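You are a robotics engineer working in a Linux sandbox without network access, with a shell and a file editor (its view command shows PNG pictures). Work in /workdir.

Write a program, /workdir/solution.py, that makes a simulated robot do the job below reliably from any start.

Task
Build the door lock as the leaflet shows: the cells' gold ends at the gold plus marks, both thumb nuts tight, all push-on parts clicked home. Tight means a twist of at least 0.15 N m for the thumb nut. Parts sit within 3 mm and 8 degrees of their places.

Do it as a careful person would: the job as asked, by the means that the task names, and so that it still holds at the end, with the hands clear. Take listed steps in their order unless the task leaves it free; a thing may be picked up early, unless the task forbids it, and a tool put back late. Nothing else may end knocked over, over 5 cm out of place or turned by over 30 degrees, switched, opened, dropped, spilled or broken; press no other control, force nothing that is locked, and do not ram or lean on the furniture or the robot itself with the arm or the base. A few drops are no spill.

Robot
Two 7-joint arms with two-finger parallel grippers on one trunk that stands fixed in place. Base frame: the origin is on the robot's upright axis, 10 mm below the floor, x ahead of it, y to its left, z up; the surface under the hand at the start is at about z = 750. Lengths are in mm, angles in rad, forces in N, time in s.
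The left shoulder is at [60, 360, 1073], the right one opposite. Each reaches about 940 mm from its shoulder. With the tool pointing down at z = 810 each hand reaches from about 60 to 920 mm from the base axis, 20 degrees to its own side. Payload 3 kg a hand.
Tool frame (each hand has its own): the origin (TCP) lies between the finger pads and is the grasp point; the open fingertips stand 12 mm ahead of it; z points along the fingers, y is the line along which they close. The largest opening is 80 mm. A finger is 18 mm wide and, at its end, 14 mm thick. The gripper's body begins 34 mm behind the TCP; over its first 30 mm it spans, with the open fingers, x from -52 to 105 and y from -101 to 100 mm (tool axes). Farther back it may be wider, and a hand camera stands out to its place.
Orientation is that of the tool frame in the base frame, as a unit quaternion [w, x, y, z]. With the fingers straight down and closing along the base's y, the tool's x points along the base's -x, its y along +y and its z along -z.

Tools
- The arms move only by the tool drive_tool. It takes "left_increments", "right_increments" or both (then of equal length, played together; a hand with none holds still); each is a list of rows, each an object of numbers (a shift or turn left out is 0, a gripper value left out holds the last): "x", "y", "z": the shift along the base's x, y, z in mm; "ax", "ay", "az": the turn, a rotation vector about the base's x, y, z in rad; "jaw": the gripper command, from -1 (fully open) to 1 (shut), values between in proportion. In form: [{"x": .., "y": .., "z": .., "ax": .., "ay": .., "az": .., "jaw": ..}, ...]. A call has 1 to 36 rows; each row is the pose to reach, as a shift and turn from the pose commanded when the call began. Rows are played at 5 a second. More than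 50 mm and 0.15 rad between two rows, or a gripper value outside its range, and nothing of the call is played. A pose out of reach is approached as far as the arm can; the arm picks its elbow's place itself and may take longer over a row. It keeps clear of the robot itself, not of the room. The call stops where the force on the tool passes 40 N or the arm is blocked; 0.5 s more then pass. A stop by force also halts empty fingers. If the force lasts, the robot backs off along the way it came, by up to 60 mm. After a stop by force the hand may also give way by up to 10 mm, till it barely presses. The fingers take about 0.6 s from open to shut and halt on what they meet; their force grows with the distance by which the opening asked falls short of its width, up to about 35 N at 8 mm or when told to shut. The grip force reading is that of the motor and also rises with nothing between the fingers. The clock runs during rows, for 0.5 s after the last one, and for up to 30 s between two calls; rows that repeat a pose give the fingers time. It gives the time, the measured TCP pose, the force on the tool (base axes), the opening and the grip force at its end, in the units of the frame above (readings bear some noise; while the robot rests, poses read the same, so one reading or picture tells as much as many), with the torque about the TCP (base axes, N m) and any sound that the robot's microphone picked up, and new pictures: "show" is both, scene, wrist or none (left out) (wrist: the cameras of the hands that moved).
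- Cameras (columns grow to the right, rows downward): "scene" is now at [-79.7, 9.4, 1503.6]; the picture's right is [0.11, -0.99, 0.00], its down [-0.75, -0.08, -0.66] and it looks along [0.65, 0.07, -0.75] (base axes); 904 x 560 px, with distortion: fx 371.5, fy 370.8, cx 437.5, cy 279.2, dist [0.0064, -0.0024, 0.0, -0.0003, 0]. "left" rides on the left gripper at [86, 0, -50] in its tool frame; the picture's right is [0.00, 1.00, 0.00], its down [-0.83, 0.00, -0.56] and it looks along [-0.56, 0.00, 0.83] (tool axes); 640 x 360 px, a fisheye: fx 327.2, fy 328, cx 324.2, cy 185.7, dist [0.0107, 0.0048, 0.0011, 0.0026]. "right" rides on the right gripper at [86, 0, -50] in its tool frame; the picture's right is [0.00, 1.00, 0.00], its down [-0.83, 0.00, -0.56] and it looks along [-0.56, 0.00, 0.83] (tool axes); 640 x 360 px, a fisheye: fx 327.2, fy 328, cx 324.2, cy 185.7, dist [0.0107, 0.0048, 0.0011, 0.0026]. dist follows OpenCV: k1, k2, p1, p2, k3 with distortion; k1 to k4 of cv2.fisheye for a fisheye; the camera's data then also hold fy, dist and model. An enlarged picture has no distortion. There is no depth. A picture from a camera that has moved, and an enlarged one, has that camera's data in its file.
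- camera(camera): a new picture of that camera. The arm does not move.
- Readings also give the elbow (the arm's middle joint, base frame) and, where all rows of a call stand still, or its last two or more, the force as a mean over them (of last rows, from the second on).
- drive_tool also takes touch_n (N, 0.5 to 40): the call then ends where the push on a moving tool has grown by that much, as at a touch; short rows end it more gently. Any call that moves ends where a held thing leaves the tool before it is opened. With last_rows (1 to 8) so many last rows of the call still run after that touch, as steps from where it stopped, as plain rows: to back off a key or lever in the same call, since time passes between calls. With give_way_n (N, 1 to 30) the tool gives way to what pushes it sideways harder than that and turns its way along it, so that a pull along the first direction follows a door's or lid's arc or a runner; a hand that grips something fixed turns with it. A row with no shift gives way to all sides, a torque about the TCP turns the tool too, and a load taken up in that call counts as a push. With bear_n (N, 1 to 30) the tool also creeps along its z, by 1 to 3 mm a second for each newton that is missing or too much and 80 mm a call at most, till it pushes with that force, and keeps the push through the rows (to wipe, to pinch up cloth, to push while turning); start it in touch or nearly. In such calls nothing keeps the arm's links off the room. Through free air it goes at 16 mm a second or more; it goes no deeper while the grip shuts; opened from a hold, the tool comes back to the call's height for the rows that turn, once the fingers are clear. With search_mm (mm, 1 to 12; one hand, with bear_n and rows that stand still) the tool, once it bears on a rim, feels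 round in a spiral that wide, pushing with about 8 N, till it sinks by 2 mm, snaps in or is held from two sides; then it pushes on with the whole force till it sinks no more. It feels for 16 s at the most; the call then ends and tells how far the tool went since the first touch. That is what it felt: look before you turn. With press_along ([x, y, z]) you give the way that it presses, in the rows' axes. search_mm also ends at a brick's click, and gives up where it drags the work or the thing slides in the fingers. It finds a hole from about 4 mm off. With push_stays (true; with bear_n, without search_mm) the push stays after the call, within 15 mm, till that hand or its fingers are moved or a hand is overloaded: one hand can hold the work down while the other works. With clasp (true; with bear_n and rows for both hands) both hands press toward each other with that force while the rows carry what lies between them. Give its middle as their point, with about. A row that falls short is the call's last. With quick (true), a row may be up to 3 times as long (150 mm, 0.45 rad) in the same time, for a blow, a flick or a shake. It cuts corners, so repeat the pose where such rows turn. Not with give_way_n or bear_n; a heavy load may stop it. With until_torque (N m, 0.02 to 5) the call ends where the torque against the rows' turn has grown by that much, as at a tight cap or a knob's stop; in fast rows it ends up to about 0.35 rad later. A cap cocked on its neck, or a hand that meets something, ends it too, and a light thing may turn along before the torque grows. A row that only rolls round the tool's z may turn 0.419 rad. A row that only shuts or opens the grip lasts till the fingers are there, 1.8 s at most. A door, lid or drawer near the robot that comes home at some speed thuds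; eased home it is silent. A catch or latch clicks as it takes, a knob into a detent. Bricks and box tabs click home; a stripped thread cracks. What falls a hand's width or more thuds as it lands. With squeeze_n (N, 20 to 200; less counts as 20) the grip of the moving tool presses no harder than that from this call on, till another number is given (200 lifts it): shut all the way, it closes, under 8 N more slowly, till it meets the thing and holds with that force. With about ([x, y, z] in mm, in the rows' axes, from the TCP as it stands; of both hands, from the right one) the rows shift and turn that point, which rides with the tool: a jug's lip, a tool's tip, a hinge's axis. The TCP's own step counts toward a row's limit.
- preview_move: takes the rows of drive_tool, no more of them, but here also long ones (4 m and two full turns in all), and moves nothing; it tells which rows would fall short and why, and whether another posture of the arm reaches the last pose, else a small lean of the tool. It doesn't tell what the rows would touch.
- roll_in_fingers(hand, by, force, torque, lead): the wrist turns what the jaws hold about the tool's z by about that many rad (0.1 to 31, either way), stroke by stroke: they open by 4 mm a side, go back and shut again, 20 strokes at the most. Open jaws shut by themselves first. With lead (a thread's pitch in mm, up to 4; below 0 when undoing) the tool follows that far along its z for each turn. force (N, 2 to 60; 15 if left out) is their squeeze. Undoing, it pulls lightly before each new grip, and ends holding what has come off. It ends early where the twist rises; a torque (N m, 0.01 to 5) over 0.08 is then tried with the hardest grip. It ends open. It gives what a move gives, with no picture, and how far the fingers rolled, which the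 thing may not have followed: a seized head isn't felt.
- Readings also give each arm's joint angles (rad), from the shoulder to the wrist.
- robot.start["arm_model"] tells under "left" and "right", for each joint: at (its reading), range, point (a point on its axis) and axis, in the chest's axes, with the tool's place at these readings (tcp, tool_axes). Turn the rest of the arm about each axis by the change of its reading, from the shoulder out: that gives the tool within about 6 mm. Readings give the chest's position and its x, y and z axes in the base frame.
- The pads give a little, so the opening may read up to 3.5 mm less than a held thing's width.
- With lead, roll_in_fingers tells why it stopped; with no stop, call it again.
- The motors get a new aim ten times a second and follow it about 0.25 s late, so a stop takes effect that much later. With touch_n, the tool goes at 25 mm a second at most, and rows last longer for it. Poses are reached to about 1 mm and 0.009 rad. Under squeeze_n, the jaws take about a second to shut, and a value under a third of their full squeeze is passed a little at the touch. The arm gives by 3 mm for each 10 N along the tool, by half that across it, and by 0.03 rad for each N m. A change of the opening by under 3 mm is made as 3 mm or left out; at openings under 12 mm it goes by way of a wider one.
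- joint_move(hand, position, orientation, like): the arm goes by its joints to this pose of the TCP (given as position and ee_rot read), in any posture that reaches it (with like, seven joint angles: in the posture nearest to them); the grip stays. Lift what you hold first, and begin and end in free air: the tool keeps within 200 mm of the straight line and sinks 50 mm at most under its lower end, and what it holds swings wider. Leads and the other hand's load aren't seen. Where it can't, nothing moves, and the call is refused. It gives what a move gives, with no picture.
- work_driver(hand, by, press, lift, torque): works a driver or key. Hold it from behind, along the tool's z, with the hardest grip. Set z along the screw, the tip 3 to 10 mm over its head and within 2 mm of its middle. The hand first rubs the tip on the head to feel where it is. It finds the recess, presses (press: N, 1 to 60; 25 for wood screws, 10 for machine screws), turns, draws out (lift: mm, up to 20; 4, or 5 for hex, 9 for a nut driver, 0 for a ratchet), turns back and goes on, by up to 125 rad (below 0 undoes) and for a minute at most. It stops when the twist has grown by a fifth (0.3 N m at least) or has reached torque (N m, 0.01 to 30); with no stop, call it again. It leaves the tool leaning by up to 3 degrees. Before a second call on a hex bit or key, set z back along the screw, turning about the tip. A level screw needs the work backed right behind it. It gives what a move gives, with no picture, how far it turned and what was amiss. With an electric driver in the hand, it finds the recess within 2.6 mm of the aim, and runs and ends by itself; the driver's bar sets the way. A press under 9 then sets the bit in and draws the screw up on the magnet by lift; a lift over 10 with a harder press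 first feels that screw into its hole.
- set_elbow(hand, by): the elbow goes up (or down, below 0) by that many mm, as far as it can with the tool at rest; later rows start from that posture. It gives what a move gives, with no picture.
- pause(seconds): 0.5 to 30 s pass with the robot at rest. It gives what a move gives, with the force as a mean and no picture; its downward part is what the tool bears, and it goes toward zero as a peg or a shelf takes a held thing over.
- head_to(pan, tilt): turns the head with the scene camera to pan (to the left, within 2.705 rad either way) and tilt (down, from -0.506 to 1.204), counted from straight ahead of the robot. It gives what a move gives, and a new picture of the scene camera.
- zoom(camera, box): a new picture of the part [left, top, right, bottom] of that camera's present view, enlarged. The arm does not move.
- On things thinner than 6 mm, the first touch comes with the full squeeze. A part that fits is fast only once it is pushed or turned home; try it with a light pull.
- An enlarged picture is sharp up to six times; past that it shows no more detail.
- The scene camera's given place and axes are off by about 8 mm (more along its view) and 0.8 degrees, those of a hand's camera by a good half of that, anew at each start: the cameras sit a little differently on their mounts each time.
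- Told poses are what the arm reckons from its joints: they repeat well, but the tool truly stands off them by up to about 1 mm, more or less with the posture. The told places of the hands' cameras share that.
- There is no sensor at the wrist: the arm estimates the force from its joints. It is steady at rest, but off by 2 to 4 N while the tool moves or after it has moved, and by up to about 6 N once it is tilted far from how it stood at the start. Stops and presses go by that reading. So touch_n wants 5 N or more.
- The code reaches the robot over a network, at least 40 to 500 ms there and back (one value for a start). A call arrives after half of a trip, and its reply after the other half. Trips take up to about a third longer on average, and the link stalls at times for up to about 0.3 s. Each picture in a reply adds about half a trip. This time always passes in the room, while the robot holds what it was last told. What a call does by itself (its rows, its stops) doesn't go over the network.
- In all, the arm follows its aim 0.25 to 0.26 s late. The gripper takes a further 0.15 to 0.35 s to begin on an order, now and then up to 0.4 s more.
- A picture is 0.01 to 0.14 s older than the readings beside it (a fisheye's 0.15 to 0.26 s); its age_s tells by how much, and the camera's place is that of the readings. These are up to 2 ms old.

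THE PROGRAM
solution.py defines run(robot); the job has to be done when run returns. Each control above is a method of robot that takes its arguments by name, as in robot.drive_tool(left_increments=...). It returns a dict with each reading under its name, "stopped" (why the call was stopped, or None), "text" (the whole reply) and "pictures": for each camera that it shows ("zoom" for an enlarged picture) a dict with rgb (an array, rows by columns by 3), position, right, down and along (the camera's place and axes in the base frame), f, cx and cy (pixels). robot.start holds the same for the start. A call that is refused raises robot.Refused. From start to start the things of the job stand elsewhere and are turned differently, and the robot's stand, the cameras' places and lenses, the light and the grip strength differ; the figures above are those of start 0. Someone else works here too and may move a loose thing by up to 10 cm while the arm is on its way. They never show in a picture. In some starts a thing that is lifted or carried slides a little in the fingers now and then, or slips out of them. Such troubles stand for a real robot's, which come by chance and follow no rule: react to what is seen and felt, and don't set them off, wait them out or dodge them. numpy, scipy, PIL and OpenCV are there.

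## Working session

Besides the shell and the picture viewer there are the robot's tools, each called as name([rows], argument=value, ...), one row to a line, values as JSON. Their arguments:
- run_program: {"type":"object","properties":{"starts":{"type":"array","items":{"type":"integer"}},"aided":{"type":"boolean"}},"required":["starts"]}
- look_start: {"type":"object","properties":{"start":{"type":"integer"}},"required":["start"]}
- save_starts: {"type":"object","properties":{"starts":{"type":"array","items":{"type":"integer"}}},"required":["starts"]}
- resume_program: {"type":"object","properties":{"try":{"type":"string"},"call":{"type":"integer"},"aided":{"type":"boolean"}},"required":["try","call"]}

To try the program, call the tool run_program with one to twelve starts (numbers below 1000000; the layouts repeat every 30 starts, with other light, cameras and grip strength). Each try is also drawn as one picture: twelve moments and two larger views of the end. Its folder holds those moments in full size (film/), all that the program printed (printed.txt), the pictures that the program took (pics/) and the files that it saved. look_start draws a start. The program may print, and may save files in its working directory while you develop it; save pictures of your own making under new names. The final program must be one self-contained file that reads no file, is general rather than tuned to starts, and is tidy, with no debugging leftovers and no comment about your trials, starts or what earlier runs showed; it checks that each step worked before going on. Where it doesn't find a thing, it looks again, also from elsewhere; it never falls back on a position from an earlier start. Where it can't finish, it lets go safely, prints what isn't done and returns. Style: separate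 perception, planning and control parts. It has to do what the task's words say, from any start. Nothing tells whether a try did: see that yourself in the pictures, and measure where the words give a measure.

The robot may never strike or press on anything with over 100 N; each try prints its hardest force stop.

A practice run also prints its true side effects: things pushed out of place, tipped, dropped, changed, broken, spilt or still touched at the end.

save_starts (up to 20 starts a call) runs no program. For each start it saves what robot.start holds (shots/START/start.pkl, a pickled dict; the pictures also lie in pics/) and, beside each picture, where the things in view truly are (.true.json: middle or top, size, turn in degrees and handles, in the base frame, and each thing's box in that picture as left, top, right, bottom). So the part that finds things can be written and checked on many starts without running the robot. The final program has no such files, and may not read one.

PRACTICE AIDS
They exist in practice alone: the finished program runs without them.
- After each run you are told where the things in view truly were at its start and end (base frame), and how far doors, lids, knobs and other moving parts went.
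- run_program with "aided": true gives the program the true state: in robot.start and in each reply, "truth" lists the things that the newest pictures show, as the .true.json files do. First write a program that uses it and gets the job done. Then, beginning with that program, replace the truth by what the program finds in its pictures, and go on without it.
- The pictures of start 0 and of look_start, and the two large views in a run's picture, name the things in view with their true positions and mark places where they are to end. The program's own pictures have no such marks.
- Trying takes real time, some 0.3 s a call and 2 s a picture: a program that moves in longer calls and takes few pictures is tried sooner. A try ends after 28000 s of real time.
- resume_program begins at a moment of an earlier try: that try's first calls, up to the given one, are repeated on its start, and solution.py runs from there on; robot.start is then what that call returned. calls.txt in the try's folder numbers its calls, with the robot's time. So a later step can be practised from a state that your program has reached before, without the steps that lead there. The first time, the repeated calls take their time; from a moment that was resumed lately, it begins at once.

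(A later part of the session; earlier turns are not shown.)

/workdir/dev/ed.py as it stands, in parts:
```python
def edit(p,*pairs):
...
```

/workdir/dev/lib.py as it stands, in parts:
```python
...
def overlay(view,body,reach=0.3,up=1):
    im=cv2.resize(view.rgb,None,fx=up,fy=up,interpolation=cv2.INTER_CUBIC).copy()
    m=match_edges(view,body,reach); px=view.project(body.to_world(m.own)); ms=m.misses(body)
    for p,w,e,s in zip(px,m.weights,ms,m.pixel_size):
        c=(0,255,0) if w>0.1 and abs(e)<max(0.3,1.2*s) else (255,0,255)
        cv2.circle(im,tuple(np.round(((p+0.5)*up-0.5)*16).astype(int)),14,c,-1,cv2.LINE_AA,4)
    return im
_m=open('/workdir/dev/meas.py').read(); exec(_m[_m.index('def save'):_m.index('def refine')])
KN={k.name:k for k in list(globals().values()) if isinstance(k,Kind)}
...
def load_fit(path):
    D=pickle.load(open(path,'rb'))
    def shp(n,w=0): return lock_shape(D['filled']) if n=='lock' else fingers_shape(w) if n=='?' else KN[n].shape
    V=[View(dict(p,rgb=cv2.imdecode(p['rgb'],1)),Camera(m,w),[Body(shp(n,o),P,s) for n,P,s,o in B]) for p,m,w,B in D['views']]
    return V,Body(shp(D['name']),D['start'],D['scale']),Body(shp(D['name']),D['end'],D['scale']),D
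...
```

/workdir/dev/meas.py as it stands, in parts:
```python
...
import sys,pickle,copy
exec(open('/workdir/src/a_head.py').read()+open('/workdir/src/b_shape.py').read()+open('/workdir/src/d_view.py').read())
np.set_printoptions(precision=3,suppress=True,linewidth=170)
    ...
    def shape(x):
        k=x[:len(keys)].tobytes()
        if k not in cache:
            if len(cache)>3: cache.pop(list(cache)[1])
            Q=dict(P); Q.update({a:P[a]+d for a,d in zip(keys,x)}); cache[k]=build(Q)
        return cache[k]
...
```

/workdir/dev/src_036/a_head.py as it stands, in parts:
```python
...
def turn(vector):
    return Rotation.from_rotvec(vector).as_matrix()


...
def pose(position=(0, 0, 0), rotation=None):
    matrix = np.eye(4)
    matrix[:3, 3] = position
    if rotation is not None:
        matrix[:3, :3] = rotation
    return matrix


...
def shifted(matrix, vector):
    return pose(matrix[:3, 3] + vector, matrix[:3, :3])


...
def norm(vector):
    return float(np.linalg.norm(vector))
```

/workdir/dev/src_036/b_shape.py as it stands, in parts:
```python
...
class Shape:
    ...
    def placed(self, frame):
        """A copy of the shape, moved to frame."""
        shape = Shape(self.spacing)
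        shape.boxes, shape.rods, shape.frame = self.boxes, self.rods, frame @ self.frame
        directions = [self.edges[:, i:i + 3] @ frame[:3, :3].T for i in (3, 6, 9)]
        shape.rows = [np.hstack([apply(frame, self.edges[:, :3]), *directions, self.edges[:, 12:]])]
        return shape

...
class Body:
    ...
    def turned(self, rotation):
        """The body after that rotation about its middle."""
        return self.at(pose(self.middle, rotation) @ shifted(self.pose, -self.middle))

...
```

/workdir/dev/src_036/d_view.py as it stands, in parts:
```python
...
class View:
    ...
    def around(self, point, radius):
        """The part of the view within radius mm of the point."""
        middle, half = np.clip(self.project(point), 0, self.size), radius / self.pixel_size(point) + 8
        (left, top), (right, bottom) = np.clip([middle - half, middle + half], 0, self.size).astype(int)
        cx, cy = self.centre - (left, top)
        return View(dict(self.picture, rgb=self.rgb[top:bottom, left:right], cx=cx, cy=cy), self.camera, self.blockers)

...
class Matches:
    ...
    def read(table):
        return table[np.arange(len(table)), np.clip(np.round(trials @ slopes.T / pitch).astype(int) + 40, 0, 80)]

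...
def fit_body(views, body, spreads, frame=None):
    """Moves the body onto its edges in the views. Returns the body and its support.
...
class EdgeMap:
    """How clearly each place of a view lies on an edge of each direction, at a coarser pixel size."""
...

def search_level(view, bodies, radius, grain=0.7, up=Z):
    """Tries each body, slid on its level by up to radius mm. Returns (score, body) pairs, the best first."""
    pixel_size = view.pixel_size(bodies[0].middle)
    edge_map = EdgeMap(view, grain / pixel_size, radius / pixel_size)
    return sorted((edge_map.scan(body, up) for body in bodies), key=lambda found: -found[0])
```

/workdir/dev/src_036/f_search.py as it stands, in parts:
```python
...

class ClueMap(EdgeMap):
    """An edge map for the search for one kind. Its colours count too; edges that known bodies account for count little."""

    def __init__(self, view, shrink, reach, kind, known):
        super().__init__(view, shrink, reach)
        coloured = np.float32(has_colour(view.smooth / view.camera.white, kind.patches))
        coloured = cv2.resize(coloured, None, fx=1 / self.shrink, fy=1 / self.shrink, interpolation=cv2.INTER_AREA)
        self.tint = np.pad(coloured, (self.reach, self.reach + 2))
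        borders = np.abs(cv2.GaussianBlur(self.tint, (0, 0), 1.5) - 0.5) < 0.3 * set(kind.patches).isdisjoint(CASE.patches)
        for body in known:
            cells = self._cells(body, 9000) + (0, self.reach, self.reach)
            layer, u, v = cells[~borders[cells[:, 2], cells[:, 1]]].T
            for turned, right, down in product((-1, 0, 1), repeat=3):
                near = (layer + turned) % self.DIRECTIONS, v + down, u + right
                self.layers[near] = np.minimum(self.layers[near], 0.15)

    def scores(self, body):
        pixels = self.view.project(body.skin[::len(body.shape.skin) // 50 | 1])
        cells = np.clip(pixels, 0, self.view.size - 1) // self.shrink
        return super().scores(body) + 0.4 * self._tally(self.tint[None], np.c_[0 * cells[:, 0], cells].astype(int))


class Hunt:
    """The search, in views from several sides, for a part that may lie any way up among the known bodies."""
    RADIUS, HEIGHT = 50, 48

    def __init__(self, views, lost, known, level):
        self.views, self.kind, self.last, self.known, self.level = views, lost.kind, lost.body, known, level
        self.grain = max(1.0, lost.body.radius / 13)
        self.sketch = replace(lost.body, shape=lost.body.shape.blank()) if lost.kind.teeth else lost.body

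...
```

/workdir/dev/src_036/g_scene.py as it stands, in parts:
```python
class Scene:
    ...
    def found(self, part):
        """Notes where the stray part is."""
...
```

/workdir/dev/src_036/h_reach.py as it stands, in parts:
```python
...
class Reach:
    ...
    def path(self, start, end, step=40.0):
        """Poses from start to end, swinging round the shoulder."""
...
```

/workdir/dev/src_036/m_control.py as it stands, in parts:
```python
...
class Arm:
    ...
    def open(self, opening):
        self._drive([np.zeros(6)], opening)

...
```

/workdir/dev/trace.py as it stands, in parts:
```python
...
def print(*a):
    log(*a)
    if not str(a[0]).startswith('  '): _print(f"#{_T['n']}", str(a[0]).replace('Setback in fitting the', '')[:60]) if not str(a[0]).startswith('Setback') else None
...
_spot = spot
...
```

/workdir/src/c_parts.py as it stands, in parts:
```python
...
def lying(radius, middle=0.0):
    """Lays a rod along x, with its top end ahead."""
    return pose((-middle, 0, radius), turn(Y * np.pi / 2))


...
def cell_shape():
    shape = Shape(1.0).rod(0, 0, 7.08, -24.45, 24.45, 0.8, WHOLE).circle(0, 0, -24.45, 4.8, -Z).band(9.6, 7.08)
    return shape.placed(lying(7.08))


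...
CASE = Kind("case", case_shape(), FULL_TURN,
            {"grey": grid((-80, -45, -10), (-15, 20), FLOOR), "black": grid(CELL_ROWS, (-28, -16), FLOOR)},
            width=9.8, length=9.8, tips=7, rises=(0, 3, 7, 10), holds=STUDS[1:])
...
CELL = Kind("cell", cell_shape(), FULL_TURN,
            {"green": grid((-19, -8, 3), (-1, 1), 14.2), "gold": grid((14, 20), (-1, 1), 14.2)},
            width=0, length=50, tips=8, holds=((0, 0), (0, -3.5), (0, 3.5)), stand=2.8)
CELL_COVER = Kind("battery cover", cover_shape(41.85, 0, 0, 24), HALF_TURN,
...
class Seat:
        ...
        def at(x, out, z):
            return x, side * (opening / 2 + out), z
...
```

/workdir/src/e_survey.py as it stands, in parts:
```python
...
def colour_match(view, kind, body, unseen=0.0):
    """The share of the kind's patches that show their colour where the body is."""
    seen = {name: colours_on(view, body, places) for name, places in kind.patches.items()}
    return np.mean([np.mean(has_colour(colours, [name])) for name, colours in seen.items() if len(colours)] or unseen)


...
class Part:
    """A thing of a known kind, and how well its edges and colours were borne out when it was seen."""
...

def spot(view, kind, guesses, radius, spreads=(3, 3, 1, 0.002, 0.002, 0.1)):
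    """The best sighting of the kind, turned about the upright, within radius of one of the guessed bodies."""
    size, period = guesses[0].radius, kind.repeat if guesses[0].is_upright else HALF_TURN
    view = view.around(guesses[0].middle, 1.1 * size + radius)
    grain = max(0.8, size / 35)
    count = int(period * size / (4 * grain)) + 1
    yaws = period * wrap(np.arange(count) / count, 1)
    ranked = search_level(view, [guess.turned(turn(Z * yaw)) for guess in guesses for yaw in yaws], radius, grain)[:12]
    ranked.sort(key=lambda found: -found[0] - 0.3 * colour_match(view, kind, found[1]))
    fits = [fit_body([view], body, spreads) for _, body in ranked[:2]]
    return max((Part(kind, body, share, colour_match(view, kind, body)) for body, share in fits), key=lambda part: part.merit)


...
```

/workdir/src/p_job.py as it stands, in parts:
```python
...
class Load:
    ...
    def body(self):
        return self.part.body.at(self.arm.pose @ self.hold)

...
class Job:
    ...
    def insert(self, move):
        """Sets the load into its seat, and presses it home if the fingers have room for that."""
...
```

View /tmp/a.png

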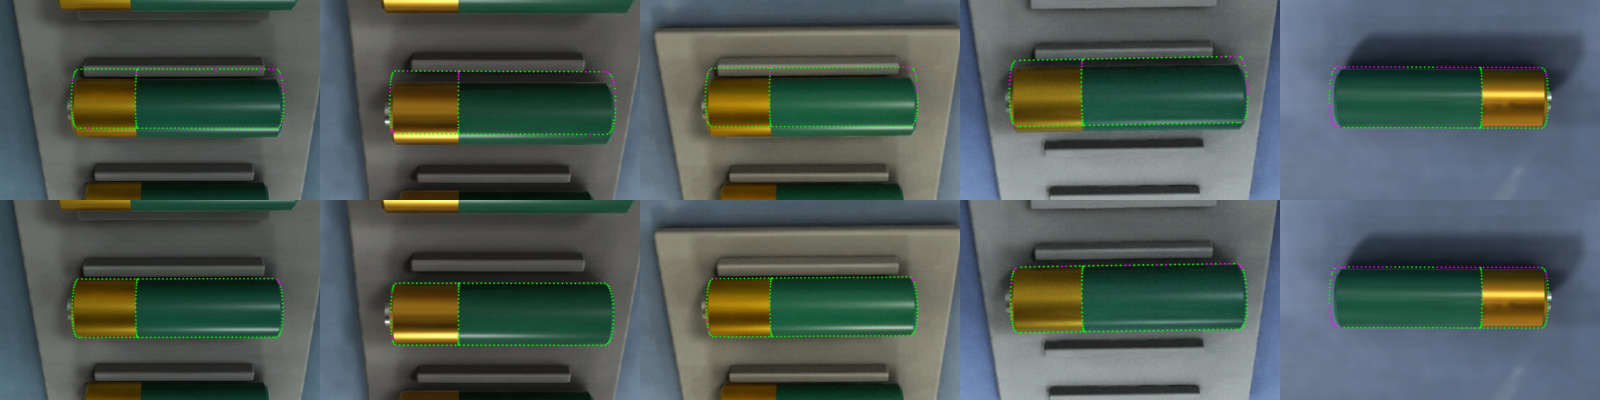

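```bash
cd /workdir && cp -r src /tmp/src_before && cat > /tmp/e1.py <<'E'
import sys; sys.path.insert(0,'/workdir/dev')
from ed import edit
s=open('/workdir/src/f_search.py').read(); i=s.index('class ClueMap'); j=s.index('class Hunt'); clue=s[i:j]
edit('src/f_search.py', clue, '')
edit('src/e_survey.py', 'def spot(', clue.replace('kind, known):','kind, known=()):')+'def spot(',
 ('    ranked = search_level(', '    return max((Part('),
'''    turned = [guess.turned(turn(Z * yaw)) for guess in guesses for yaw in yaws]
    ranked = search_level(view, turned, radius, grain, mapping=partial(ClueMap, kind=kind))[:12]
    ranked.sort(key=lambda found: -found[0] - 0.3 * colour_match(view, kind, found[1]))
    fits = [fit_body([view], body, spreads) for _, body in ranked[:2]]
    fits.append(fit_body([view], ranked[0][1], np.multiply(spreads, 0.3)))
''', 'spreads=(3, 3, 1, 0.002', 'spreads=(3, 3, 1.5, 0.002')
edit('src/d_view.py', 'grain=0.7, up=Z):', 'grain=0.7, up=Z, mapping=EdgeMap):', 'edge_map = EdgeMap(view, grain', 'edge_map = mapping(view, grain')
edit('src/c_parts.py', '    return shape.placed(lying(7.08))', '    return shape.placed(lying(7.08, middle=0.6))')
E
python /tmp/e1.py && cat src/b_shape.py | sed -n 1,400p | grep -n "frame\|def \|class " ; cat > /tmp/cs3.py <<'E'
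import sys; sys.path.insert(0,'/workdir/dev')
from lib import *
import collections
R=collections.defaultdict(list)
for f in sorted(glob.glob('/workdir/runs/03[356]_start*/trace.txt'))[int(sys.argv[1])::2]:
    for l in open(f):
        if '  spot ' in l:
            n=int(l.split()[0][1:]); V,a,b,D=load_fit(f[:-9]+f'fits/{n:04d}_spot.pkl'); k=KN.get(D['name'],CASE)
            g=a.at(shifted(a.pose,Z*k.stand)); p=spot(V[0],k,[g],12); old=float(l.split()[-3]); d=p.body.position-b.position
            R[k.name].append((old,p.support))
            if p.support<old-.05 or (norm(d[:2])>1.5 and k is not CELL): print(f[14:26],n,k.name,old,round(p.support,2),round(p.colour,2),d.round(1))
print({k:np.mean(v,0).round(2).tolist() for k,v in R.items()})
E
(OMP_NUM_THREADS=1 python /tmp/cs3.py 0 & OMP_NUM_THREADS=1 python /tmp/cs3.py 1; wait)
```

```text
8:class Shape:
15:    def __init__(self, spacing=1.5):
20:        self.frame = np.eye(4)      # where the solids' axes lie
23:    def edges(self):
27:    def corners(self):
30:        return apply(self.frame, list(product(*zip(np.min(ends, axis=(0, 1)), np.max(ends, axis=(0, 1))))))
33:    def skin(self):
45:        return np.vstack([apply(self.frame, np.vstack(points)), self.edges[self.edges[:, 12] == 0, :3]])
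47:    def placed(self, frame):
48:        """A copy of the shape, moved to frame."""
50:        shape.boxes, shape.rods, shape.frame = self.boxes, self.rods, frame @ self.frame
51:        directions = [self.edges[:, i:i + 3] @ frame[:3, :3].T for i in (3, 6, 9)]
52:        shape.rows = [np.hstack([apply(frame, self.edges[:, :3]), *directions, self.edges[:, 12:]])]
55:    def _fractions(self, length):
59:    def _add(self, points, tangents, first, second, rounding):
63:    def line(self, start, end, first=Z, second=Z, rounding=0.0):
69:    def circle(self, x, y, z, radius, face=Z, side=0, rounding=0.0):
77:    def band(self, z, radius):
84:    def mark(self, x0, x1, y0, y1, z):
90:    def box(self, x0, x1, y0, y1, z0, z1, rounding=0.0, show="top sides"):
107:    def rod(self, x, y, radius, z0, z1, rounding=0.0, show="top sides", solid=True):
120:    def gear(self, count, root, tip, root_width, tip_width, height):
134:    def blank(self):
141:    def outline(self, eye):
157:    def hides(self, points, eye, margin):
159:        points, eye = apply(inverse(self.frame), points), apply(inverse(self.frame), eye)
181:    def distance(self, points):
186:        points = apply(inverse(self.frame), points[near])
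195:class Group(Shape):
198:    def __init__(self, members):
205:    def skin(self):
208:    def hides(self, points, eye, margin):
211:    def distance(self, points):
216:class Body:
222:    def to_world(self, points):
225:    def to_own(self, points):
228:    def at(self, new_pose):
231:    def turned(self, rotation):
235:    def flipped(self, angle=HALF_TURN):
238:    def levelled(self):
243:    def resting_on(self, level):
247:    def is_upright(self):
251:    def skin(self):
255:    def bottom(self):
259:    def position(self):
263:    def corners(self):
267:    def middle(self):
271:    def radius(self):
274:    def lattice(self):
279:    def hides(self, points, eye, margin=1.0):
282:    def distance(self, points):
033_start121 663 cell 0.96 0.88 0.83 [ 0.4 -2.4  2.3]
033_start127 158 sensor 0.02 0.08 0.0 [11.   2.5 -0.2]
033_start129 621 cell 0.95 0.89 1.0 [ 0.3 -1.6  2.3]
033_start131 551 cell 0.98 0.89 0.75 [ 1.  -1.9  2.4]
033_start131 653 cell 0.93 0.88 0.92 [ 1.  -1.8  2.2]
035_start13/ 651 cell 0.99 0.86 1.0 [-0.5  0.8  1.3]
036_start135 602 cell 0.91 0.79 1.0 [0.8 3.2 1.4]
036_start135 738 battery cover 0.83 0.77 0.73 [-0.1 -0.1 -0.2]
036_start151 757 cell 0.94 0.89 1.0 [-0.3  0.7  0.9]
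036_start156 561 cell 0.99 0.91 1.0 [ 0.7 -1.6  1.9]
036_start156 629 cell 0.99 0.91 1.0 [ 0.7 -1.5  1.9]
036_start158 614 cell 0.96 0.79 1.0 [ 0.9 -2.2  2.8]
036_start161 594 cell 0.91 0.81 0.83 [ 1.  -2.1  2.7]
{'case': [0.75, 0.75], 'circuit board': [0.79, 0.79], 'deadbolt': [0.94, 0.94], 'yellow gear': [0.89, 0.89], 'white gear': [0.87, 0.88], 'black gear': [0.85, 0.85], 'sensor': [0.97, 0.98], 'motor': [0.84, 0.85], 'gear cover': [0.87, 0.87], 'thumb nut': [0.97, 0.98], 'button': [0.96, 0.96], 'knob': [0.88, 0.88], 'relay': [0.9, 0.91], 'buzzer': [0.96, 0.96], 'cell': [0.93, 0.92], 'battery cover': [0.89, 0.89]}
033_start124 229 motor 0.16 0.2 0.33 [-16.8   8.4  -0.1]
033_start124 593 cell 0.99 0.9 1.0 [ 0.5 -3.6  2.1]
033_start124 624 cell 0.98 0.91 1.0 [ 0.5 -3.4  1.9]
033_start124 656 cell 0.98 0.91 1.0 [ 0.6 -3.5  2. ]
033_start124 697 cell 0.98 0.91 1.0 [ 0.5 -3.8  2.3]
033_start126 140 sensor 0.76 0.93 1.0 [ 0.1 -3.5 -2. ]
033_start126 346 thumb nut 0.1 0.1 0.67 [-3.1 11.9 -0. ]
033_start126 688 cell 0.91 0.77 0.92 [ 1.  -2.6  3.2]
033_start126 753 cell 0.86 0.81 1.0 [ 0.9 -2.3  2.8]
033_start128 536 thumb nut 0.41 0.16 0.83 [-25.2  -4.5   0.4]
033_start128 1042 cell 0.98 0.9 1.0 [ 1.1 -3.6  2.2]
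036_start134 593 cell 0.96 0.87 0.92 [0.7 1.6 2. ]
036_start138 52 deadbolt 0.92 0.87 1.0 [-0.  0. -0.]
036_start138 599 cell 0.97 0.84 1.0 [ 0.9 -4.8  2.3]
036_start138 669 cell 0.96 0.85 1.0 [ 1.  -6.   3.5]
036_start152 709 cell 0.98 0.93 1.0 [ 0.9 -0.9  1.4]
036_start157 724 cell 0.91 0.82 1.0 [-1.  -0.3  1.2]
{'circuit board': [0.8, 0.81], 'deadbolt': [0.89, 0.89], 'yellow gear': [0.89, 0.9], 'white gear': [0.78, 0.79], 'black gear': [0.84, 0.85], 'sensor': [0.99, 1.0], 'motor': [0.82, 0.83], 'gear cover': [0.88, 0.88], 'thumb nut': [0.9, 0.9], 'button': [0.97, 0.97], 'knob': [0.87, 0.88], 'relay': [0.96, 0.96], 'buzzer': [0.97, 0.96], 'cell': [0.93, 0.92], 'battery cover': [0.89, 0.9], 'case': [0.75, 0.74]}
```

```bash
cd /workdir && for r in runs/03[356]_start*; do echo $r cells $(grep "spot cell" $r/trace.txt | sed -E 's/.*\[ *(\S+) +(\S+) +([^] ]+) *\].*sup (\S+).*/\3(\4)/') others $(grep -E "spot (gear cover|battery cover|deadbolt|knob|black gear)" $r/trace.txt | sed -E 's/.*\[ *(\S+) +(\S+) +([^] ]+) *\].*sup (\S+).*/\3/' | head -8); done
```

```text
runs/033_start120 cells 0.8(0.97) 0.9(0.91) 0.8(0.98) 2.(0.99) others 0. -0.1 -0.1 0.1 -1.3 -1.4
runs/033_start121 cells 1.(0.96) 1.3(0.99) 1.1(0.91) -0.9(0.82) others -0.1 -0.6 -0.4 -0.2 -0.8 -0.8
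runs/033_start122 cells others -0.3 0.3 -0.3
runs/033_start123 cells 0.5(0.96) 1.1(0.97) 1.1(0.97) 1.2(0.98) others -0.2 -1. 0.6 -0.7 -1.1 -0.5 -1.3 -0.8
runs/033_start124 cells 0.6(0.99) 0.7(0.98) 0.7(0.98) 0.9(0.98) others 0. -0.8 -0.7 -0.4 -0.4 -0.8 -0.7
runs/033_start125 cells 1.1(0.95) 1.5(0.92) 1.2(0.9) 1.3(0.98) others -0.1 -0.3 -0.6 -0.7 -0.5
runs/033_start126 cells 0.9(0.98) -0.5(0.91) 0.8(0.97) -0.2(0.86) others -1. -2. -1.7 -1.7 -0.8 -1.7 -0.1 -0.2
runs/033_start127 cells 1.(0.91) 1.2(0.81) 0.7(0.79) 1.4(0.96) others -0.7 -2.7 -1.1 -1.5 -0.4 0.1 0.
runs/033_start128 cells 0.8(0.91) 0.(0.98) 0.7(0.93) 1.(0.87) others 0. -0.7 -0. -0.8 -0.8
runs/033_start129 cells 0.4(0.94) 0.7(0.9) 0.7(0.95) 0.7(0.94) others 0.3 0.3 -0.7 -0.4 -0.9 -1.1
runs/033_start130 cells others -0.4
runs/033_start131 cells 0.4(0.98) 1.(0.93) -0.2(0.76) 0.8(0.93) others 0.1 -0.5 -0.7 -1.1 -0.2
runs/035_start12 cells 0.9(0.97) 2.3(0.99) 1.4(0.97) 1.3(0.98) others -0.4 -1. -1. -0.5 -1.2 -0.8
runs/035_start13 cells 2.3(1.0) -0.3(0.99) 1.1(0.99) 1.8(0.94) 0.8(0.98) others -0.6 -0.8 -0.7 -0.6 -0.9 -1.2 -1.
runs/036_start134 cells 0.9(0.93) 0.8(0.96) 0.5(0.95) 0.8(0.94) others -0.4 -1. -0.9 0.2 -0.7 -0.8 -1.
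runs/036_start135 cells 1.5(0.91) 0.3(0.91) 0.3(0.96) 0.9(0.83) others -1.3 -0.6 -0.8 -1.2 -0.9 -0.8 -1.
runs/036_start136 cells 0.5(0.94) 0.9(0.97) -1.(0.93) 0.9(0.98) -0.4(0.9) others -0.1 -0.4 -0.1 -0.9 -1.2
runs/036_start137 cells 0.8(0.87) 0.8(0.9) 1.(0.91) 1.1(0.92) others 0.3 0.1 0.3 -0. -0.1 -0.6 -0.7 -0.8
runs/036_start138 cells 1.8(0.98) 0.7(0.97) 0.8(0.92) 0.9(0.96) others -0.3 -1.1 -1.2 -1. -0.9 -1. -1.2
runs/036_start151 cells 0.8(0.88) 1.3(0.92) 1.2(0.89) -0.4(0.96) -0.6(0.94) others -1.1 -0.7 -0.8 -0.9 -0.1 -0.8 -0.9
runs/036_start152 cells 1.(0.98) 1.1(0.98) 0.9(0.98) 0.9(0.96) others -0.5 -0.2 -0.7 -0.4 -0.1 -0.9 -0.1 -0.5
runs/036_start156 cells 2.(0.97) 1.1(0.99) 2.1(0.98) 0.9(0.99) others -0.9 -0.5 -1.3 -1.8 0.6 -2.4
runs/036_start157 cells -0.8(0.6) 0.(0.91) -0.4(0.72) 0.9(0.66) 1.3(0.76) 0.3(0.84) others 0.6 -0.5 0. -1.5 -0.9
runs/036_start158 cells -0.2(0.96) 0.9(0.94) 0.9(0.94) 0.(0.93) others 0.1 -0.3 -0. -0.5 -1.2
runs/036_start160 cells 0.4(0.94) -0.2(0.98) 0.2(0.82) 0.3(0.89) -0.4(0.97) 0.7(0.92) others -0.2 -1.5 -0.6 -0.4 -1. -1.4 -0.6 -0.6
runs/036_start161 cells 1.1(0.86) 0.2(0.91) 0.7(0.95) -0.1(0.98) others 0. -1.7 -0.5 -1.8 0.3
```

```bash
cd /workdir && sed -i 's/stand=2.8/stand=1.2/' src/c_parts.py && sed -i "s/if '  spot ' in l:/if '  spot cell' in l:/" /tmp/cs3.py && (OMP_NUM_THREADS=1 python /tmp/cs3.py 0 & OMP_NUM_THREADS=1 python /tmp/cs3.py 1; wait); grep -h "heard" runs/0[23]*/trace.txt | sed -E 's/.*heard: ([^|]*).*/\1/' | sort | uniq -c; cat src/h_reach.py
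```

```text
033_start124 624 cell 0.98 0.92 1.0 [ 0.6 -3.   1.3]
033_start124 656 cell 0.98 0.91 1.0 [ 0.6 -3.2  1.5]
033_start124 697 cell 0.98 0.91 1.0 [ 0.5 -3.6  1.9]
033_start128 1042 cell 0.98 0.9 1.0 [ 1.  -3.3  1.8]
036_start138 599 cell 0.97 0.83 1.0 [ 0.9 -4.8  2.3]
036_start138 669 cell 0.96 0.8 1.0 [ 1.  -4.7  2. ]
036_start157 860 cell 0.84 0.78 1.0 [0.8 0.6 2.8]
{'cell': [0.93, 0.93]}
033_start121 663 cell 0.96 0.86 0.83 [ 0.4 -2.2  2.1]
035_start13/ 651 cell 0.99 0.85 1.0 [-0.6  0.8  1.4]
036_start151 757 cell 0.94 0.88 1.0 [-0.5  0.3  0.3]
{'cell': [0.93, 0.94]}
      3 pop
    307 snap
      1 snap 
      2 thud
      1 thud, thud
# =====================================================================================
# Planning
# =====================================================================================

class Reach:
    """The tool poses that an arm can take, and paths that keep within them."""
    UPPER_ARM, FOREARM, WRIST_OFFSET, HAND_LENGTH = 326.6, 392.8, 88.0, 207.0
    FOREARM_BEND = 0.211        # between the forearm's axis and the line from the elbow to the wrist
    EASY_DISTANCE = 560.0       # of the hand from the shoulder, seen from above
    TWIST_RANGE = 2.72          # of the last joint, either way from its middle

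    def __init__(self, side):
        self.shoulder = np.array([60.0, 360.0 * side, 1073.0])
        self.middle_twist = -0.785 * side

    def coordinates(self, tool):
        """Distance and azimuth from the shoulder, height, twist of the last joint, and lean sideways and inward."""
        x, y, _ = tool[:3, 3] - self.shoulder
        azimuth = np.arctan2(y, x)
        twist = wrap(heading_of(tool) - azimuth - self.middle_twist)
        return np.r_[np.hypot(x, y), azimuth, tool[2, 3], twist, turn(-Z * azimuth) @ lean_of(tool)]

    def tool_at(self, coordinates):
        distance, azimuth, height, twist = coordinates[:4]
        x, y, _ = self.shoulder + distance * direction(azimuth)
        return tool_pose((x, y, height), azimuth + self.middle_twist + twist, turn(Z * azimuth) @ coordinates[4:])

    def azimuth(self, point):
        return np.arctan2(point[1] - self.shoulder[1], point[0] - self.shoulder[0])

    def twisted(self, point, twist):
        """The upright tool at the point, with the last joint so far from its middle."""
        return tool_pose(point, self.azimuth(point) + self.middle_twist + twist)

    def path(self, start, end, step=40.0):
        """Poses from start to end, swinging round the shoulder."""
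        first, last = self.coordinates(start), self.coordinates(end)
        change = last - first
        length = norm([change[0], change[1] * max(first[0], last[0]), change[2]])
        angle = abs(change[1] + change[3]) + norm(change[4:])
        count = int(max(length / step, angle / 0.14) - 0.001) + 1
        return [self.tool_at(first + change * (k + 1) / count) for k in range(count)]

    def distance(self, points):
        return np.linalg.norm((points - self.shoulder)[..., :2], axis=-1)

    def spans(self, points, spare=0.0):
        """Which of these points on the table the upright hand gets to."""
        return np.abs(self.distance(points) - self.EASY_DISTANCE) < 220 - spare

    def allows(self, tool, spare=0.0):
        axis = tool[:3, 2]
        flange = tool[:3, 3] - self.HAND_LENGTH * axis - self.shoulder
        wrist = flange - self.WRIST_OFFSET * unit(flange - (flange @ axis) * axis)
        stretch = norm(wrist)
        if not 235 + spare < stretch < 717 - spare:
            return False
        fold = np.arccos((self.FOREARM ** 2 + stretch ** 2 - self.UPPER_ARM ** 2) / (2 * self.FOREARM * stretch))
        wrist_bend = np.arccos(wrist @ axis / stretch) - fold - self.FOREARM_BEND
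        twist, sideways = np.abs(self.coordinates(tool)[3:5])
        return min(wrist_bend + 0.5, 1.95 - wrist_bend, 0.62 - sideways, self.TWIST_RANGE - twist - 0.8 * sideways) > spare / 100


@lru_cache
def hand_points(opening):
    """Points on the hand's surface, in the tool's frame."""
    points = []
    for z in (FINGERTIP, 8, 3, -3, -10, -18, -26):
        thickness, half_width = 14.2 + 0.27 * (FINGERTIP - z), 8.8 + 0.04 * (FINGERTIP - z)
        ys = opening / 2 + np.linspace(0, thickness, 6)
        points += grid(np.linspace(-half_width, half_width, 7), np.r_[ys, -ys], z)
    for x0, x1, half_width, zs in ((-32, 32, 101, (-34, -70, -105)), (40, 105, 25, (-36, -80)),
                                   (-52, -40, 30, (-58, -100)), (-55, 55, 55, (-130, -260))):
        for z in zs:
            points += grid(np.linspace(x0, x1, 6), np.linspace(-half_width, half_width, half_width // 6), z)
    return np.array(points)


class Floorplan:
    """The table from above: how far each place is from the nearest thing or edge, and how high things stand near it."""
    PITCH, CORNER, SIZE = 4.0, (100, -800), (400, 230)

    def __init__(self, table_rim, bodies):
        free, heights = hull_mask(self._cells(table_rim), self.SIZE), np.full(self.SIZE, table_rim[0, 2], np.float32)
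        for body in bodies:
            covered = hull_mask(self._cells(body.corners), self.SIZE)
            free &= ~covered
            heights[covered] = np.maximum(heights[covered], body.corners[:, 2].max())
        self.room = cv2.distanceTransform(np.pad(np.uint8(free)[1:-1, 1:-1], 1), cv2.DIST_L2, 5) * self.PITCH
        self.heights = cv2.dilate(heights, np.ones((9, 9)))

    def _cells(self, points):
        return (points[..., :2] - self.CORNER) / self.PITCH

    def _read(self, layer, points):
        cells = np.clip(np.round(self._cells(points)).astype(int), 0, np.subtract(self.SIZE[::-1], 1))
        return layer[cells[..., 1], cells[..., 0]]

    def room_at(self, points):
        return self._read(self.room, points)

    def gap_under(self, points):
        return np.min(points[:, 2] - self._read(self.heights, points))


TAKING_GAPS, LEAVING_GAP = (14, 6), 6       # by how much the fingers are wider than the part
HOVER = 55                                  # the height from which a hand looks at what it is to take
LEANS = (0, 0.25, -0.25, 0.45, -0.44, 0.7, 0.94)


@dataclass(eq=False)
class Grip:
    pose: np.ndarray        # of the tool, in the part's frame
    width: float            # 0 where the shut fingertips only bear on the part
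    weakness: float = 0.0
    gap: float = 0.0

    @property
    def opening(self):
        return min(self.width + self.gap, 80)

    def variants(self):
        return [replace(self, weakness=self.weakness + 1.9 * k, gap=gap) for k, gap in enumerate(TAKING_GAPS)]


def grips_of(part, leans=(0.0,)):
    """The usual ways to take an upright part, the hand leaning by these angles about the line along which it closes."""
    kind, scale, grips = part.kind, part.body.scale, []
    count = 24 if kind.width == kind.length else 4
    for hold, k, lean, rise in product(kind.holds, range(count), leans, kind.rises):
        width = (kind.length if k % 2 else kind.width) * scale
        height = (kind.tips + rise) * scale + 5 * np.cos(lean) + PAD_HALF_WIDTH * abs(np.sin(lean))
        pivot = tool_pose((*np.multiply(hold, scale), height), FULL_TURN * k / count)
        if width:
            grips += Grip(nudged(pivot, np.r_[0, 0, 0, Y * lean]) @ pose(Z * (5 - FINGERTIP)), width, 0.9 * rise).variants()
    return grips


def closing_lines(body):
    """The nearly level directions along which two opposite faces of the body can be pressed."""
    axes = (body.pose @ body.shape.frame)[:3, :3].T
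    if not body.shape.boxes:
        level = unit(np.cross(axes[2], Z + 1e-3 * X))
        axes = [axes[2], *(turn(axes[2] * angle) @ level for angle in np.arange(12) * HALF_TURN / 12)]
    return [way * axis for axis in axes for way in (1, -1) if abs(axis[2]) < 0.6]


def pinch(skin, x, z):
    """How pads at x and z close on these points, all in the tool's axes: their middle, width and hold. None if they slip."""
    between = skin[(np.abs(skin[:, 0] - x) < PAD_HALF_WIDTH) & (skin[:, 2] < z + FINGERTIP)] - (x, 0, z)
    if len(between) < 8:
        return None
    low, high = between[:, 1].min(), between[:, 1].max()
    first, second = (between[np.abs(between[:, 1] - side) < 0.2].mean(axis=0) for side in (low, high))
    across, _, along = (first + second) / 2
    hold = min(PAD_HALF_WIDTH - abs(across), FINGERTIP - along, along + 5)
    if 6 < high - low < 76 and hold > 1.2 and norm((first - second)[::2]) < 2.5:
        return (low + high) / 2, high - low, hold - 0.05 * abs(x + across)


def pinches(body, level):
    """The ways to take a body, however it lies, that keep the hand off the table."""
    grips, points = [], body.skin - body.middle
    for line, lean in product(closing_lines(body), LEANS):
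        down = unit(line * line[2] - Z)
        rotation = np.c_[np.cross(line, down), line, down] @ turn(Y * lean)
        skin, hand = points @ rotation, np.min(hand_points(20) @ rotation[2])
        for x in stations(skin[:, 0].min(), skin[:, 0].max(), max(2.0, body.radius / 12)):
            column = skin[np.abs(skin[:, 0] - x) < PAD_HALF_WIDTH]
            for z in column[:, 2].min() - FINGERTIP + np.arange(3, 22, 1.5):
                if (body.middle + rotation @ (x, 0, z))[2] + hand > level + 0.8 and (closed := pinch(column, x, z)):
                    y, width, hold = closed
                    tool = pose(body.middle + rotation @ (x, y, z), rotation)
                    grips += Grip(inverse(body.pose) @ tool, width, 10 / max(hold, 0.5) + 4 * abs(line[2])).variants()
    return grips


def ways_to_right(body, grip):
    """How the body in this grip can be set on the table with the hand leaning otherwise, as (cost, rotation) pairs."""
    for lean in LEANS:
        tool = pose(rotation=DOWN @ turn(Y * lean))
        resting = body.at(tool @ inverse(grip.pose))
        tilt, tilt_before = tilt_of(resting.pose), tilt_of(body.pose)
        if tilt < max(0.25, tilt_before - 1.35):
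            gap = np.min(hand_points(20) @ tool[2, :3]) - resting.bottom
            if gap > 0.3:
                top_heavy = resting.skin[:, 2].mean() - resting.bottom
                yield 12 * tilt + 2 / (gap + 0.5) + top_heavy, resting.pose[:3, :3] @ body.pose[:3, :3].T


def touches(body, way, heading):
    """The ways to bear on the body's top with the shut fingertips, so as to draw it along way."""
    skin = body.skin
    for ahead, lean, twist in product((0, 25, 45), (0, 0.25, 0.45, 0.7), (0, HALF_TURN, 1.2, -1.2, 2.3, -2.3)):
        point = np.r_[body.middle[:2], skin[:, 2].max() + 12] + ahead * way
        if np.linalg.norm((skin - point)[:, :2], axis=1).min() < 3:
            tool = tool_pose(point, heading + twist, lean * direction(heading - np.pi / 2)) @ pose(-Z * FINGERTIP)
            for _ in range(6):
                tool = shifted(tool, Z * (2 - body.distance(apply(tool, hand_points(0)))))
            yield Grip(inverse(body.pose) @ tool, 0.0, 4 * lean * abs(np.sin(twist)) - ahead / 50)


@dataclass
class Move:
    """One arm takes a part with one grip to a goal: its seat, or else a place on the table."""
    reach: Reach
    part: Part
    grip: Grip
    goal: np.ndarray
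    cost: float
    seat: Seat = None


def cheapest(moves, among=None):
    return min(islice(filter(None, moves), among), key=lambda move: move.cost, default=None)


class Planner:
    def __init__(self, scene, reaches):
        self.scene, self.reaches = scene, reaches
        self.strains = {}

    def clearances(self, tool, opening, bodies):
        points = apply(tool, hand_points(round(opening)))
        near = [body for body in bodies if norm((body.middle - tool[:3, 3])[:2]) < body.radius + 220]
        return np.array([min(points[:, 2].min() - self.scene.level + 1, FAR)] + [body.distance(points) for body in near])

    def strain(self, reach, tool, opening, bodies):
        """How awkward a pose of the hand is: infinite where the arm falls short or the hand would hit something."""
        key = reach, round(opening), len(bodies), np.round(tool * 100).astype(int).tobytes()
        if key not in self.strains:
            self.strains[key] = np.inf
            if reach.allows(tool, spare=5) and (gaps := self.clearances(tool, opening, bodies)).min() > 0.3:
                distance, _, _, twist, *lean = reach.coordinates(tool)
                self.strains[key] = (np.sum(4 / (gaps + 0.5) - 4 / (gaps.max() + 0.5)) + (twist / 3) ** 4 + 2 * norm(lean) +
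                                     ((distance - reach.EASY_DISTANCE) / 300) ** 2 + (not reach.allows(tool, spare=20)))
        return self.strains[key]

    def discounted(self, part, grips):
        """The grips, each taken as weaker for every time that one much like it has been tried in vain."""
        def failures(grip):
            misses = [offset(tool, part.body.pose @ grip.pose) for tool in self.scene.tried]
            return sum(norm(miss[:3]) < 4 and norm(miss[3:]) < 0.2 for miss in misses)

        return [replace(grip, weakness=grip.weakness + 3 * failures(grip)) for grip in grips]

    def takes(self, part, grips):
        """The easiest few of the arms and grips with which the part can be taken, as (cost, reach, grip)."""
        here, found = self.scene.around(part), []
        for reach in self.reaches:
            for _, alike in groupby(sorted(grips, key=lambda grip: grip.weakness), lambda grip: round(grip.weakness)):
                costs = [(grip.weakness + self.strain(reach, part.body.pose @ grip.pose, grip.opening, here), reach, grip)
                         for grip in alike]
                found += sorted((take for take in costs if take[0] < np.inf), key=lambda take: take[0])[:8]
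                if sum(take[1] is reach for take in found) >= 24:
                    break
        return found

    def best_move(self, part, takes, goals, seat=None):
        """The easiest move of the part by one of the takes to one of the goals, or None."""
        there, moves = self.scene.bodies(but=part), []
        for (taking, reach, grip), goal in product(takes, goals):
            leaving = self.strain(reach, goal @ grip.pose, min(grip.opening, grip.width + LEAVING_GAP), there)
            if leaving < np.inf:
                roll = reach.coordinates(goal @ grip.pose)[3] - reach.coordinates(part.body.pose @ grip.pose)[3]
                moves.append(Move(reach, part, grip, goal, taking + leaving + 0.1 * abs(roll), seat))
        return cheapest(moves)

    def places(self, part, body, room):
        """Poses for the part's body, tilted as it is, on the bare table. Near ones with that much room come first."""
        floorplan = Floorplan(self.scene.table_rim, self.scene.bodies(but=part))
        footing = np.r_[body.middle[:2], body.bottom]
        points = np.array(grid(range(280, 760, 20), range(-600, 601, 20), self.scene.level))
        points = points[np.any([reach.spans(points, 40) for reach in self.reaches], axis=0)]
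        yaws, footprint = wrap(np.arange(12) * FULL_TURN / 12), body.lattice() - footing
        rooms = np.array([floorplan.room_at(points[:, None] + footprint @ turn(Z * yaw).T).min(axis=1) for yaw in yaws])
        costs = np.linalg.norm(points - footing, axis=1) + body.radius * np.abs(yaws)[:, None]
        costs += 12 * np.maximum(room - rooms, 0)
        ranked = [(k, i) for k, i in zip(*np.unravel_index(costs.argsort(axis=None), costs.shape)) if rooms[k, i] > room / 3]
        return [flat_pose(*points[i], yaws[k]) @ shifted(body.pose, -footing) for k, i in ranked]

    def some_places(self, part, body, count):
        """A selection of the places that thins out toward the worse ones."""
        places = self.places(part, body, 60)
        return [places[i] for i in np.unique(np.linspace(0, 1, count, endpoint=False) ** 2.5 * len(places) // 1).astype(int)[:len(places)]]

    def seating_move(self, part, seat):
        repeat = seat.kind.repeat or FULL_TURN / 24
        place = seat.pose_in(self.scene.lock.body)
        goals = [place @ flat_pose(0, 0, seat.short, k * repeat) for k in range(round(FULL_TURN / repeat))]
        return self.best_move(part, self.takes(part, self.discounted(part, grips_of(part))), goals, seat)

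    def righting_move(self, part):
        """A move that sets a tilted part on the table upright, or else about a quarter turn nearer to that."""
        def move_for(cost, rotation, grip):
            if takes := self.takes(part, [replace(grip, weakness=cost)]):
                places = self.some_places(part, part.body.turned(rotation), 600)
                return cheapest((self.best_move(part, takes, [place]) for place in places), among=30)

        grips = self.discounted(part, pinches(part.body, self.scene.level))
        ways = [(cost + grip.weakness, rotation, grip) for grip in grips for cost, rotation in ways_to_right(part.body, grip)]
        return cheapest((move_for(*way) for way in sorted(ways, key=lambda way: way[0])), among=3)

    def ways_to_take(self, part):
        usual = self.takes(part, self.discounted(part, grips_of(part, LEANS[:-1]))) if part.body.is_upright else []
        if usual or part is self.scene.lock:
            return usual
        return self.takes(part, self.discounted(part, pinches(part.body, self.scene.level)))

    def table_move(self, part, places):
        """A move of the part to the first of the places that it can be taken to, or None."""
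        if takes := self.ways_to_take(part):
            return cheapest((self.best_move(part, takes, [place]) for place in islice(places, 200)), among=1)

    def supposing(self, part, place, plan):
        """What plan gives for the part if it were at the place."""
        body, part.body = part.body, part.body.at(place)
        outcome, part.body = plan(part), body
        return outcome

    def dragging_move(self, part):
        """A move that draws a part which cannot be gripped to where it can."""
        body, others = part.body, [body for body in self.scene.around(part) if body is not part.body]
        heading = min(self.reaches, key=lambda reach: reach.distance(body.middle)).azimuth(body.middle)
        skin = body.skin[::5] - 1.2 * unit(body.skin[::5] - body.middle)
        inward = heading + HALF_TURN + np.array([0, 0.6, -0.6, 1.2, -1.2])
        along_lock = yaw_of(self.scene.lock.body.pose) + np.arange(4) * np.pi / 2
        for length, way in product((70, 35, 15), map(direction, [*inward, *along_lock])):
            swept = np.vstack([skin + way * part_way for part_way in stations(0, length, 2)])
            if all(other.distance(swept) > np.clip(other.distance(skin) - 1, 0, 4) for other in others):
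                goal = shifted(body.pose, way * length)
                move = self.best_move(part, self.takes(part, list(touches(body, way, heading))), [goal])
                if move and self.supposing(part, goal, self.ways_to_take):
                    return move

    def next_move(self, part, seat):
        """The move that takes the part to its seat, or else a step nearer to that."""
        def direct(part):
            return self.seating_move(part, seat) if part.body.is_upright else self.righting_move(part)

        def detour():
            takes = self.ways_to_take(part)
            places = self.some_places(part, part.body, 200 if part.body.is_upright else 30)
            moves = filter(None, (self.best_move(part, takes, [place]) for place in places))
            return next((move for move in moves if self.supposing(part, move.goal, direct)), None)

        return direct(part) or detour() or self.dragging_move(part)

    def lock_move(self):
        """A move of the lock to where both arms can work on it, or failing that one of them; None if it is there."""
        lock = self.scene.lock
        for enough in (all, any):
            def suits(place, spare=20):
                seats = lock.body.at(place).to_world([seat.place[:3] for seat in self.scene.seats])
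                sweep = (seats[:, None] + ring(100 + spare, 20, 16)).reshape(-1, 3)
                return (enough(reach.spans(seats, spare).all() for reach in self.reaches) and
                        all(wall.distance(sweep) >= FAR for wall in self.scene.leaflet))

            if suits(lock.body.pose, spare=0):
                return None
            if move := self.table_move(lock, filter(suits, self.places(lock, lock.body, 45))):
                return move

    def aside(self, reach, part, held, grip):
        """The tool's pose at a place on the table where the part can be put down as it is held, or None."""
        tools = (place @ grip.pose for place in self.some_places(part, held, 600))
        return next((tool for tool in tools if self.strain(reach, shifted(tool, Z * 3), grip.opening, self.scene.bodies()) < np.inf), None)

    def pose_over(self, point):
        """The arm that gets its shut fingertips to the point most easily, and the pose for that."""
        options = [(reach, reach.twisted(point + Z * (FINGERTIP + 1), twist)) for reach in self.reaches for twist in np.arange(-6, 7) / 4]
        return min(options, key=lambda option: self.strain(*option, 0, self.scene.bodies()))

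    def viewpoint(self, reach, point, height, headings=None):
        """The easiest pose from which the hand looks at the point from that height, with its strain."""
        azimuth = reach.azimuth(point)
        headings = azimuth + np.array([0, -0.8, 0.8]) if headings is None else headings
        tools = [tool_pose(point, heading, lean * direction(azimuth - np.pi / 2)) @ pose((0.675 * height - 52, 0, -height))
                 for heading in headings for lean in (0, 0.2, 0.4, 0.6)]
        return min(((self.strain(reach, tool, 80, self.scene.bodies()), tool) for tool in tools), key=lambda pair: pair[0])

    def views_round(self, point, height):
        """An arm, and up to three poses from which its hand looks at the point from different sides."""
        options = {}
        for reach in self.reaches:
            middle = reach.azimuth(point) + reach.middle_twist
            options[reach] = [self.viewpoint(reach, point, height, middle + side + np.array([0, -0.5, 0.5])) for side in (-1.9, 0, 1.9)]
        reach = min(options, key=lambda reach: sum(min(strain, 20) for strain, _ in options[reach]))
        return reach, [tool for strain, tool in options[reach] if strain < np.inf]

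    def route(self, reach, start, end, margin, step, load=()):
        """Poses from above start to above end. Hand and load keep off the leaflet, and by margin above all else."""
        floorplan = Floorplan(self.scene.table_rim, [body for body in self.scene.bodies() if body not in self.scene.leaflet])
        options, outline = [], np.vstack([hand_points(50), *load])
        for limit in (1000, 740, 680, 620, 560, 500):
            drawn_in = [reach.tool_at(np.r_[min(where[0], limit), where[1:]]) for where in map(reach.coordinates, (start, end))]
            track = [tool for a, b in zip([start, *drawn_in], [*drawn_in, end]) for tool in reach.path(a, b, step)]
            lifts = np.array([margin - floorplan.gap_under(apply(tool, outline)) for tool in track])
            slope = 0.8 * step * np.abs(np.subtract.outer(range(len(track)), range(len(track))))
            track = [shifted(tool, Z * lift) for tool, lift in zip(track, np.max(lifts - slope, axis=1, initial=0))]
            faults = sum((not reach.allows(tool)) + 5 * np.sum(FAR - self.clearances(tool, 80, self.scene.leaflet)[1:])
                         for tool in track)
            options.append((faults, track))
            if not faults:
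                break
        return min(options, key=lambda option: option[0])[1]
```

```bash
cd /workdir && cat > /tmp/cs2.py <<'E'
import sys; sys.path.insert(0,'/workdir/dev')
from lib import *
ims=[]
for r,n in (('036_start138',599),('036_start138',669),('033_start124',697),('033_start121',663),('035_start13',651)):
    V,a,b,D=load_fit(f'runs/{r}/fits/{n:04d}_spot.pkl'); g=a.at(shifted(a.pose,Z*1.2)); p=spot(V[0],CELL,[g],12); b=b.at(b.pose@pose(X*.6))
    print((b.position-a.position).round(1),(p.body.position-a.position).round(1),(V[0].eye-a.position).round())
    v=V[0].around(g.middle,36); ims.append(np.vstack([cv2.resize(overlay(v,x),(320,320),interpolation=cv2.INTER_AREA)[60:260] for x in (b,p.body)]))
cv2.imwrite('/tmp/a.png',np.hstack(ims)[...,::-1])
E
OMP_NUM_THREADS=1 python /tmp/cs2.py
```

```text
[-0.6  2.1  0.7] [-0.2 -2.8  3. ] [  7. -80. 121.]
[-1.1  2.6  0.9] [-0.7 -2.1  2.8] [ 10. -86. 121.]
[-1.5  3.3  0.9] [-1.6 -0.3  2.8] [  2. -86. 131.]
[-2.9  3.4  1. ] [-3.   1.3  3. ] [ -4. -95. 121.]
[ 0.7  0.1 -0.3] [-0.1  0.3  1. ] [-69.  31. 120.]
```

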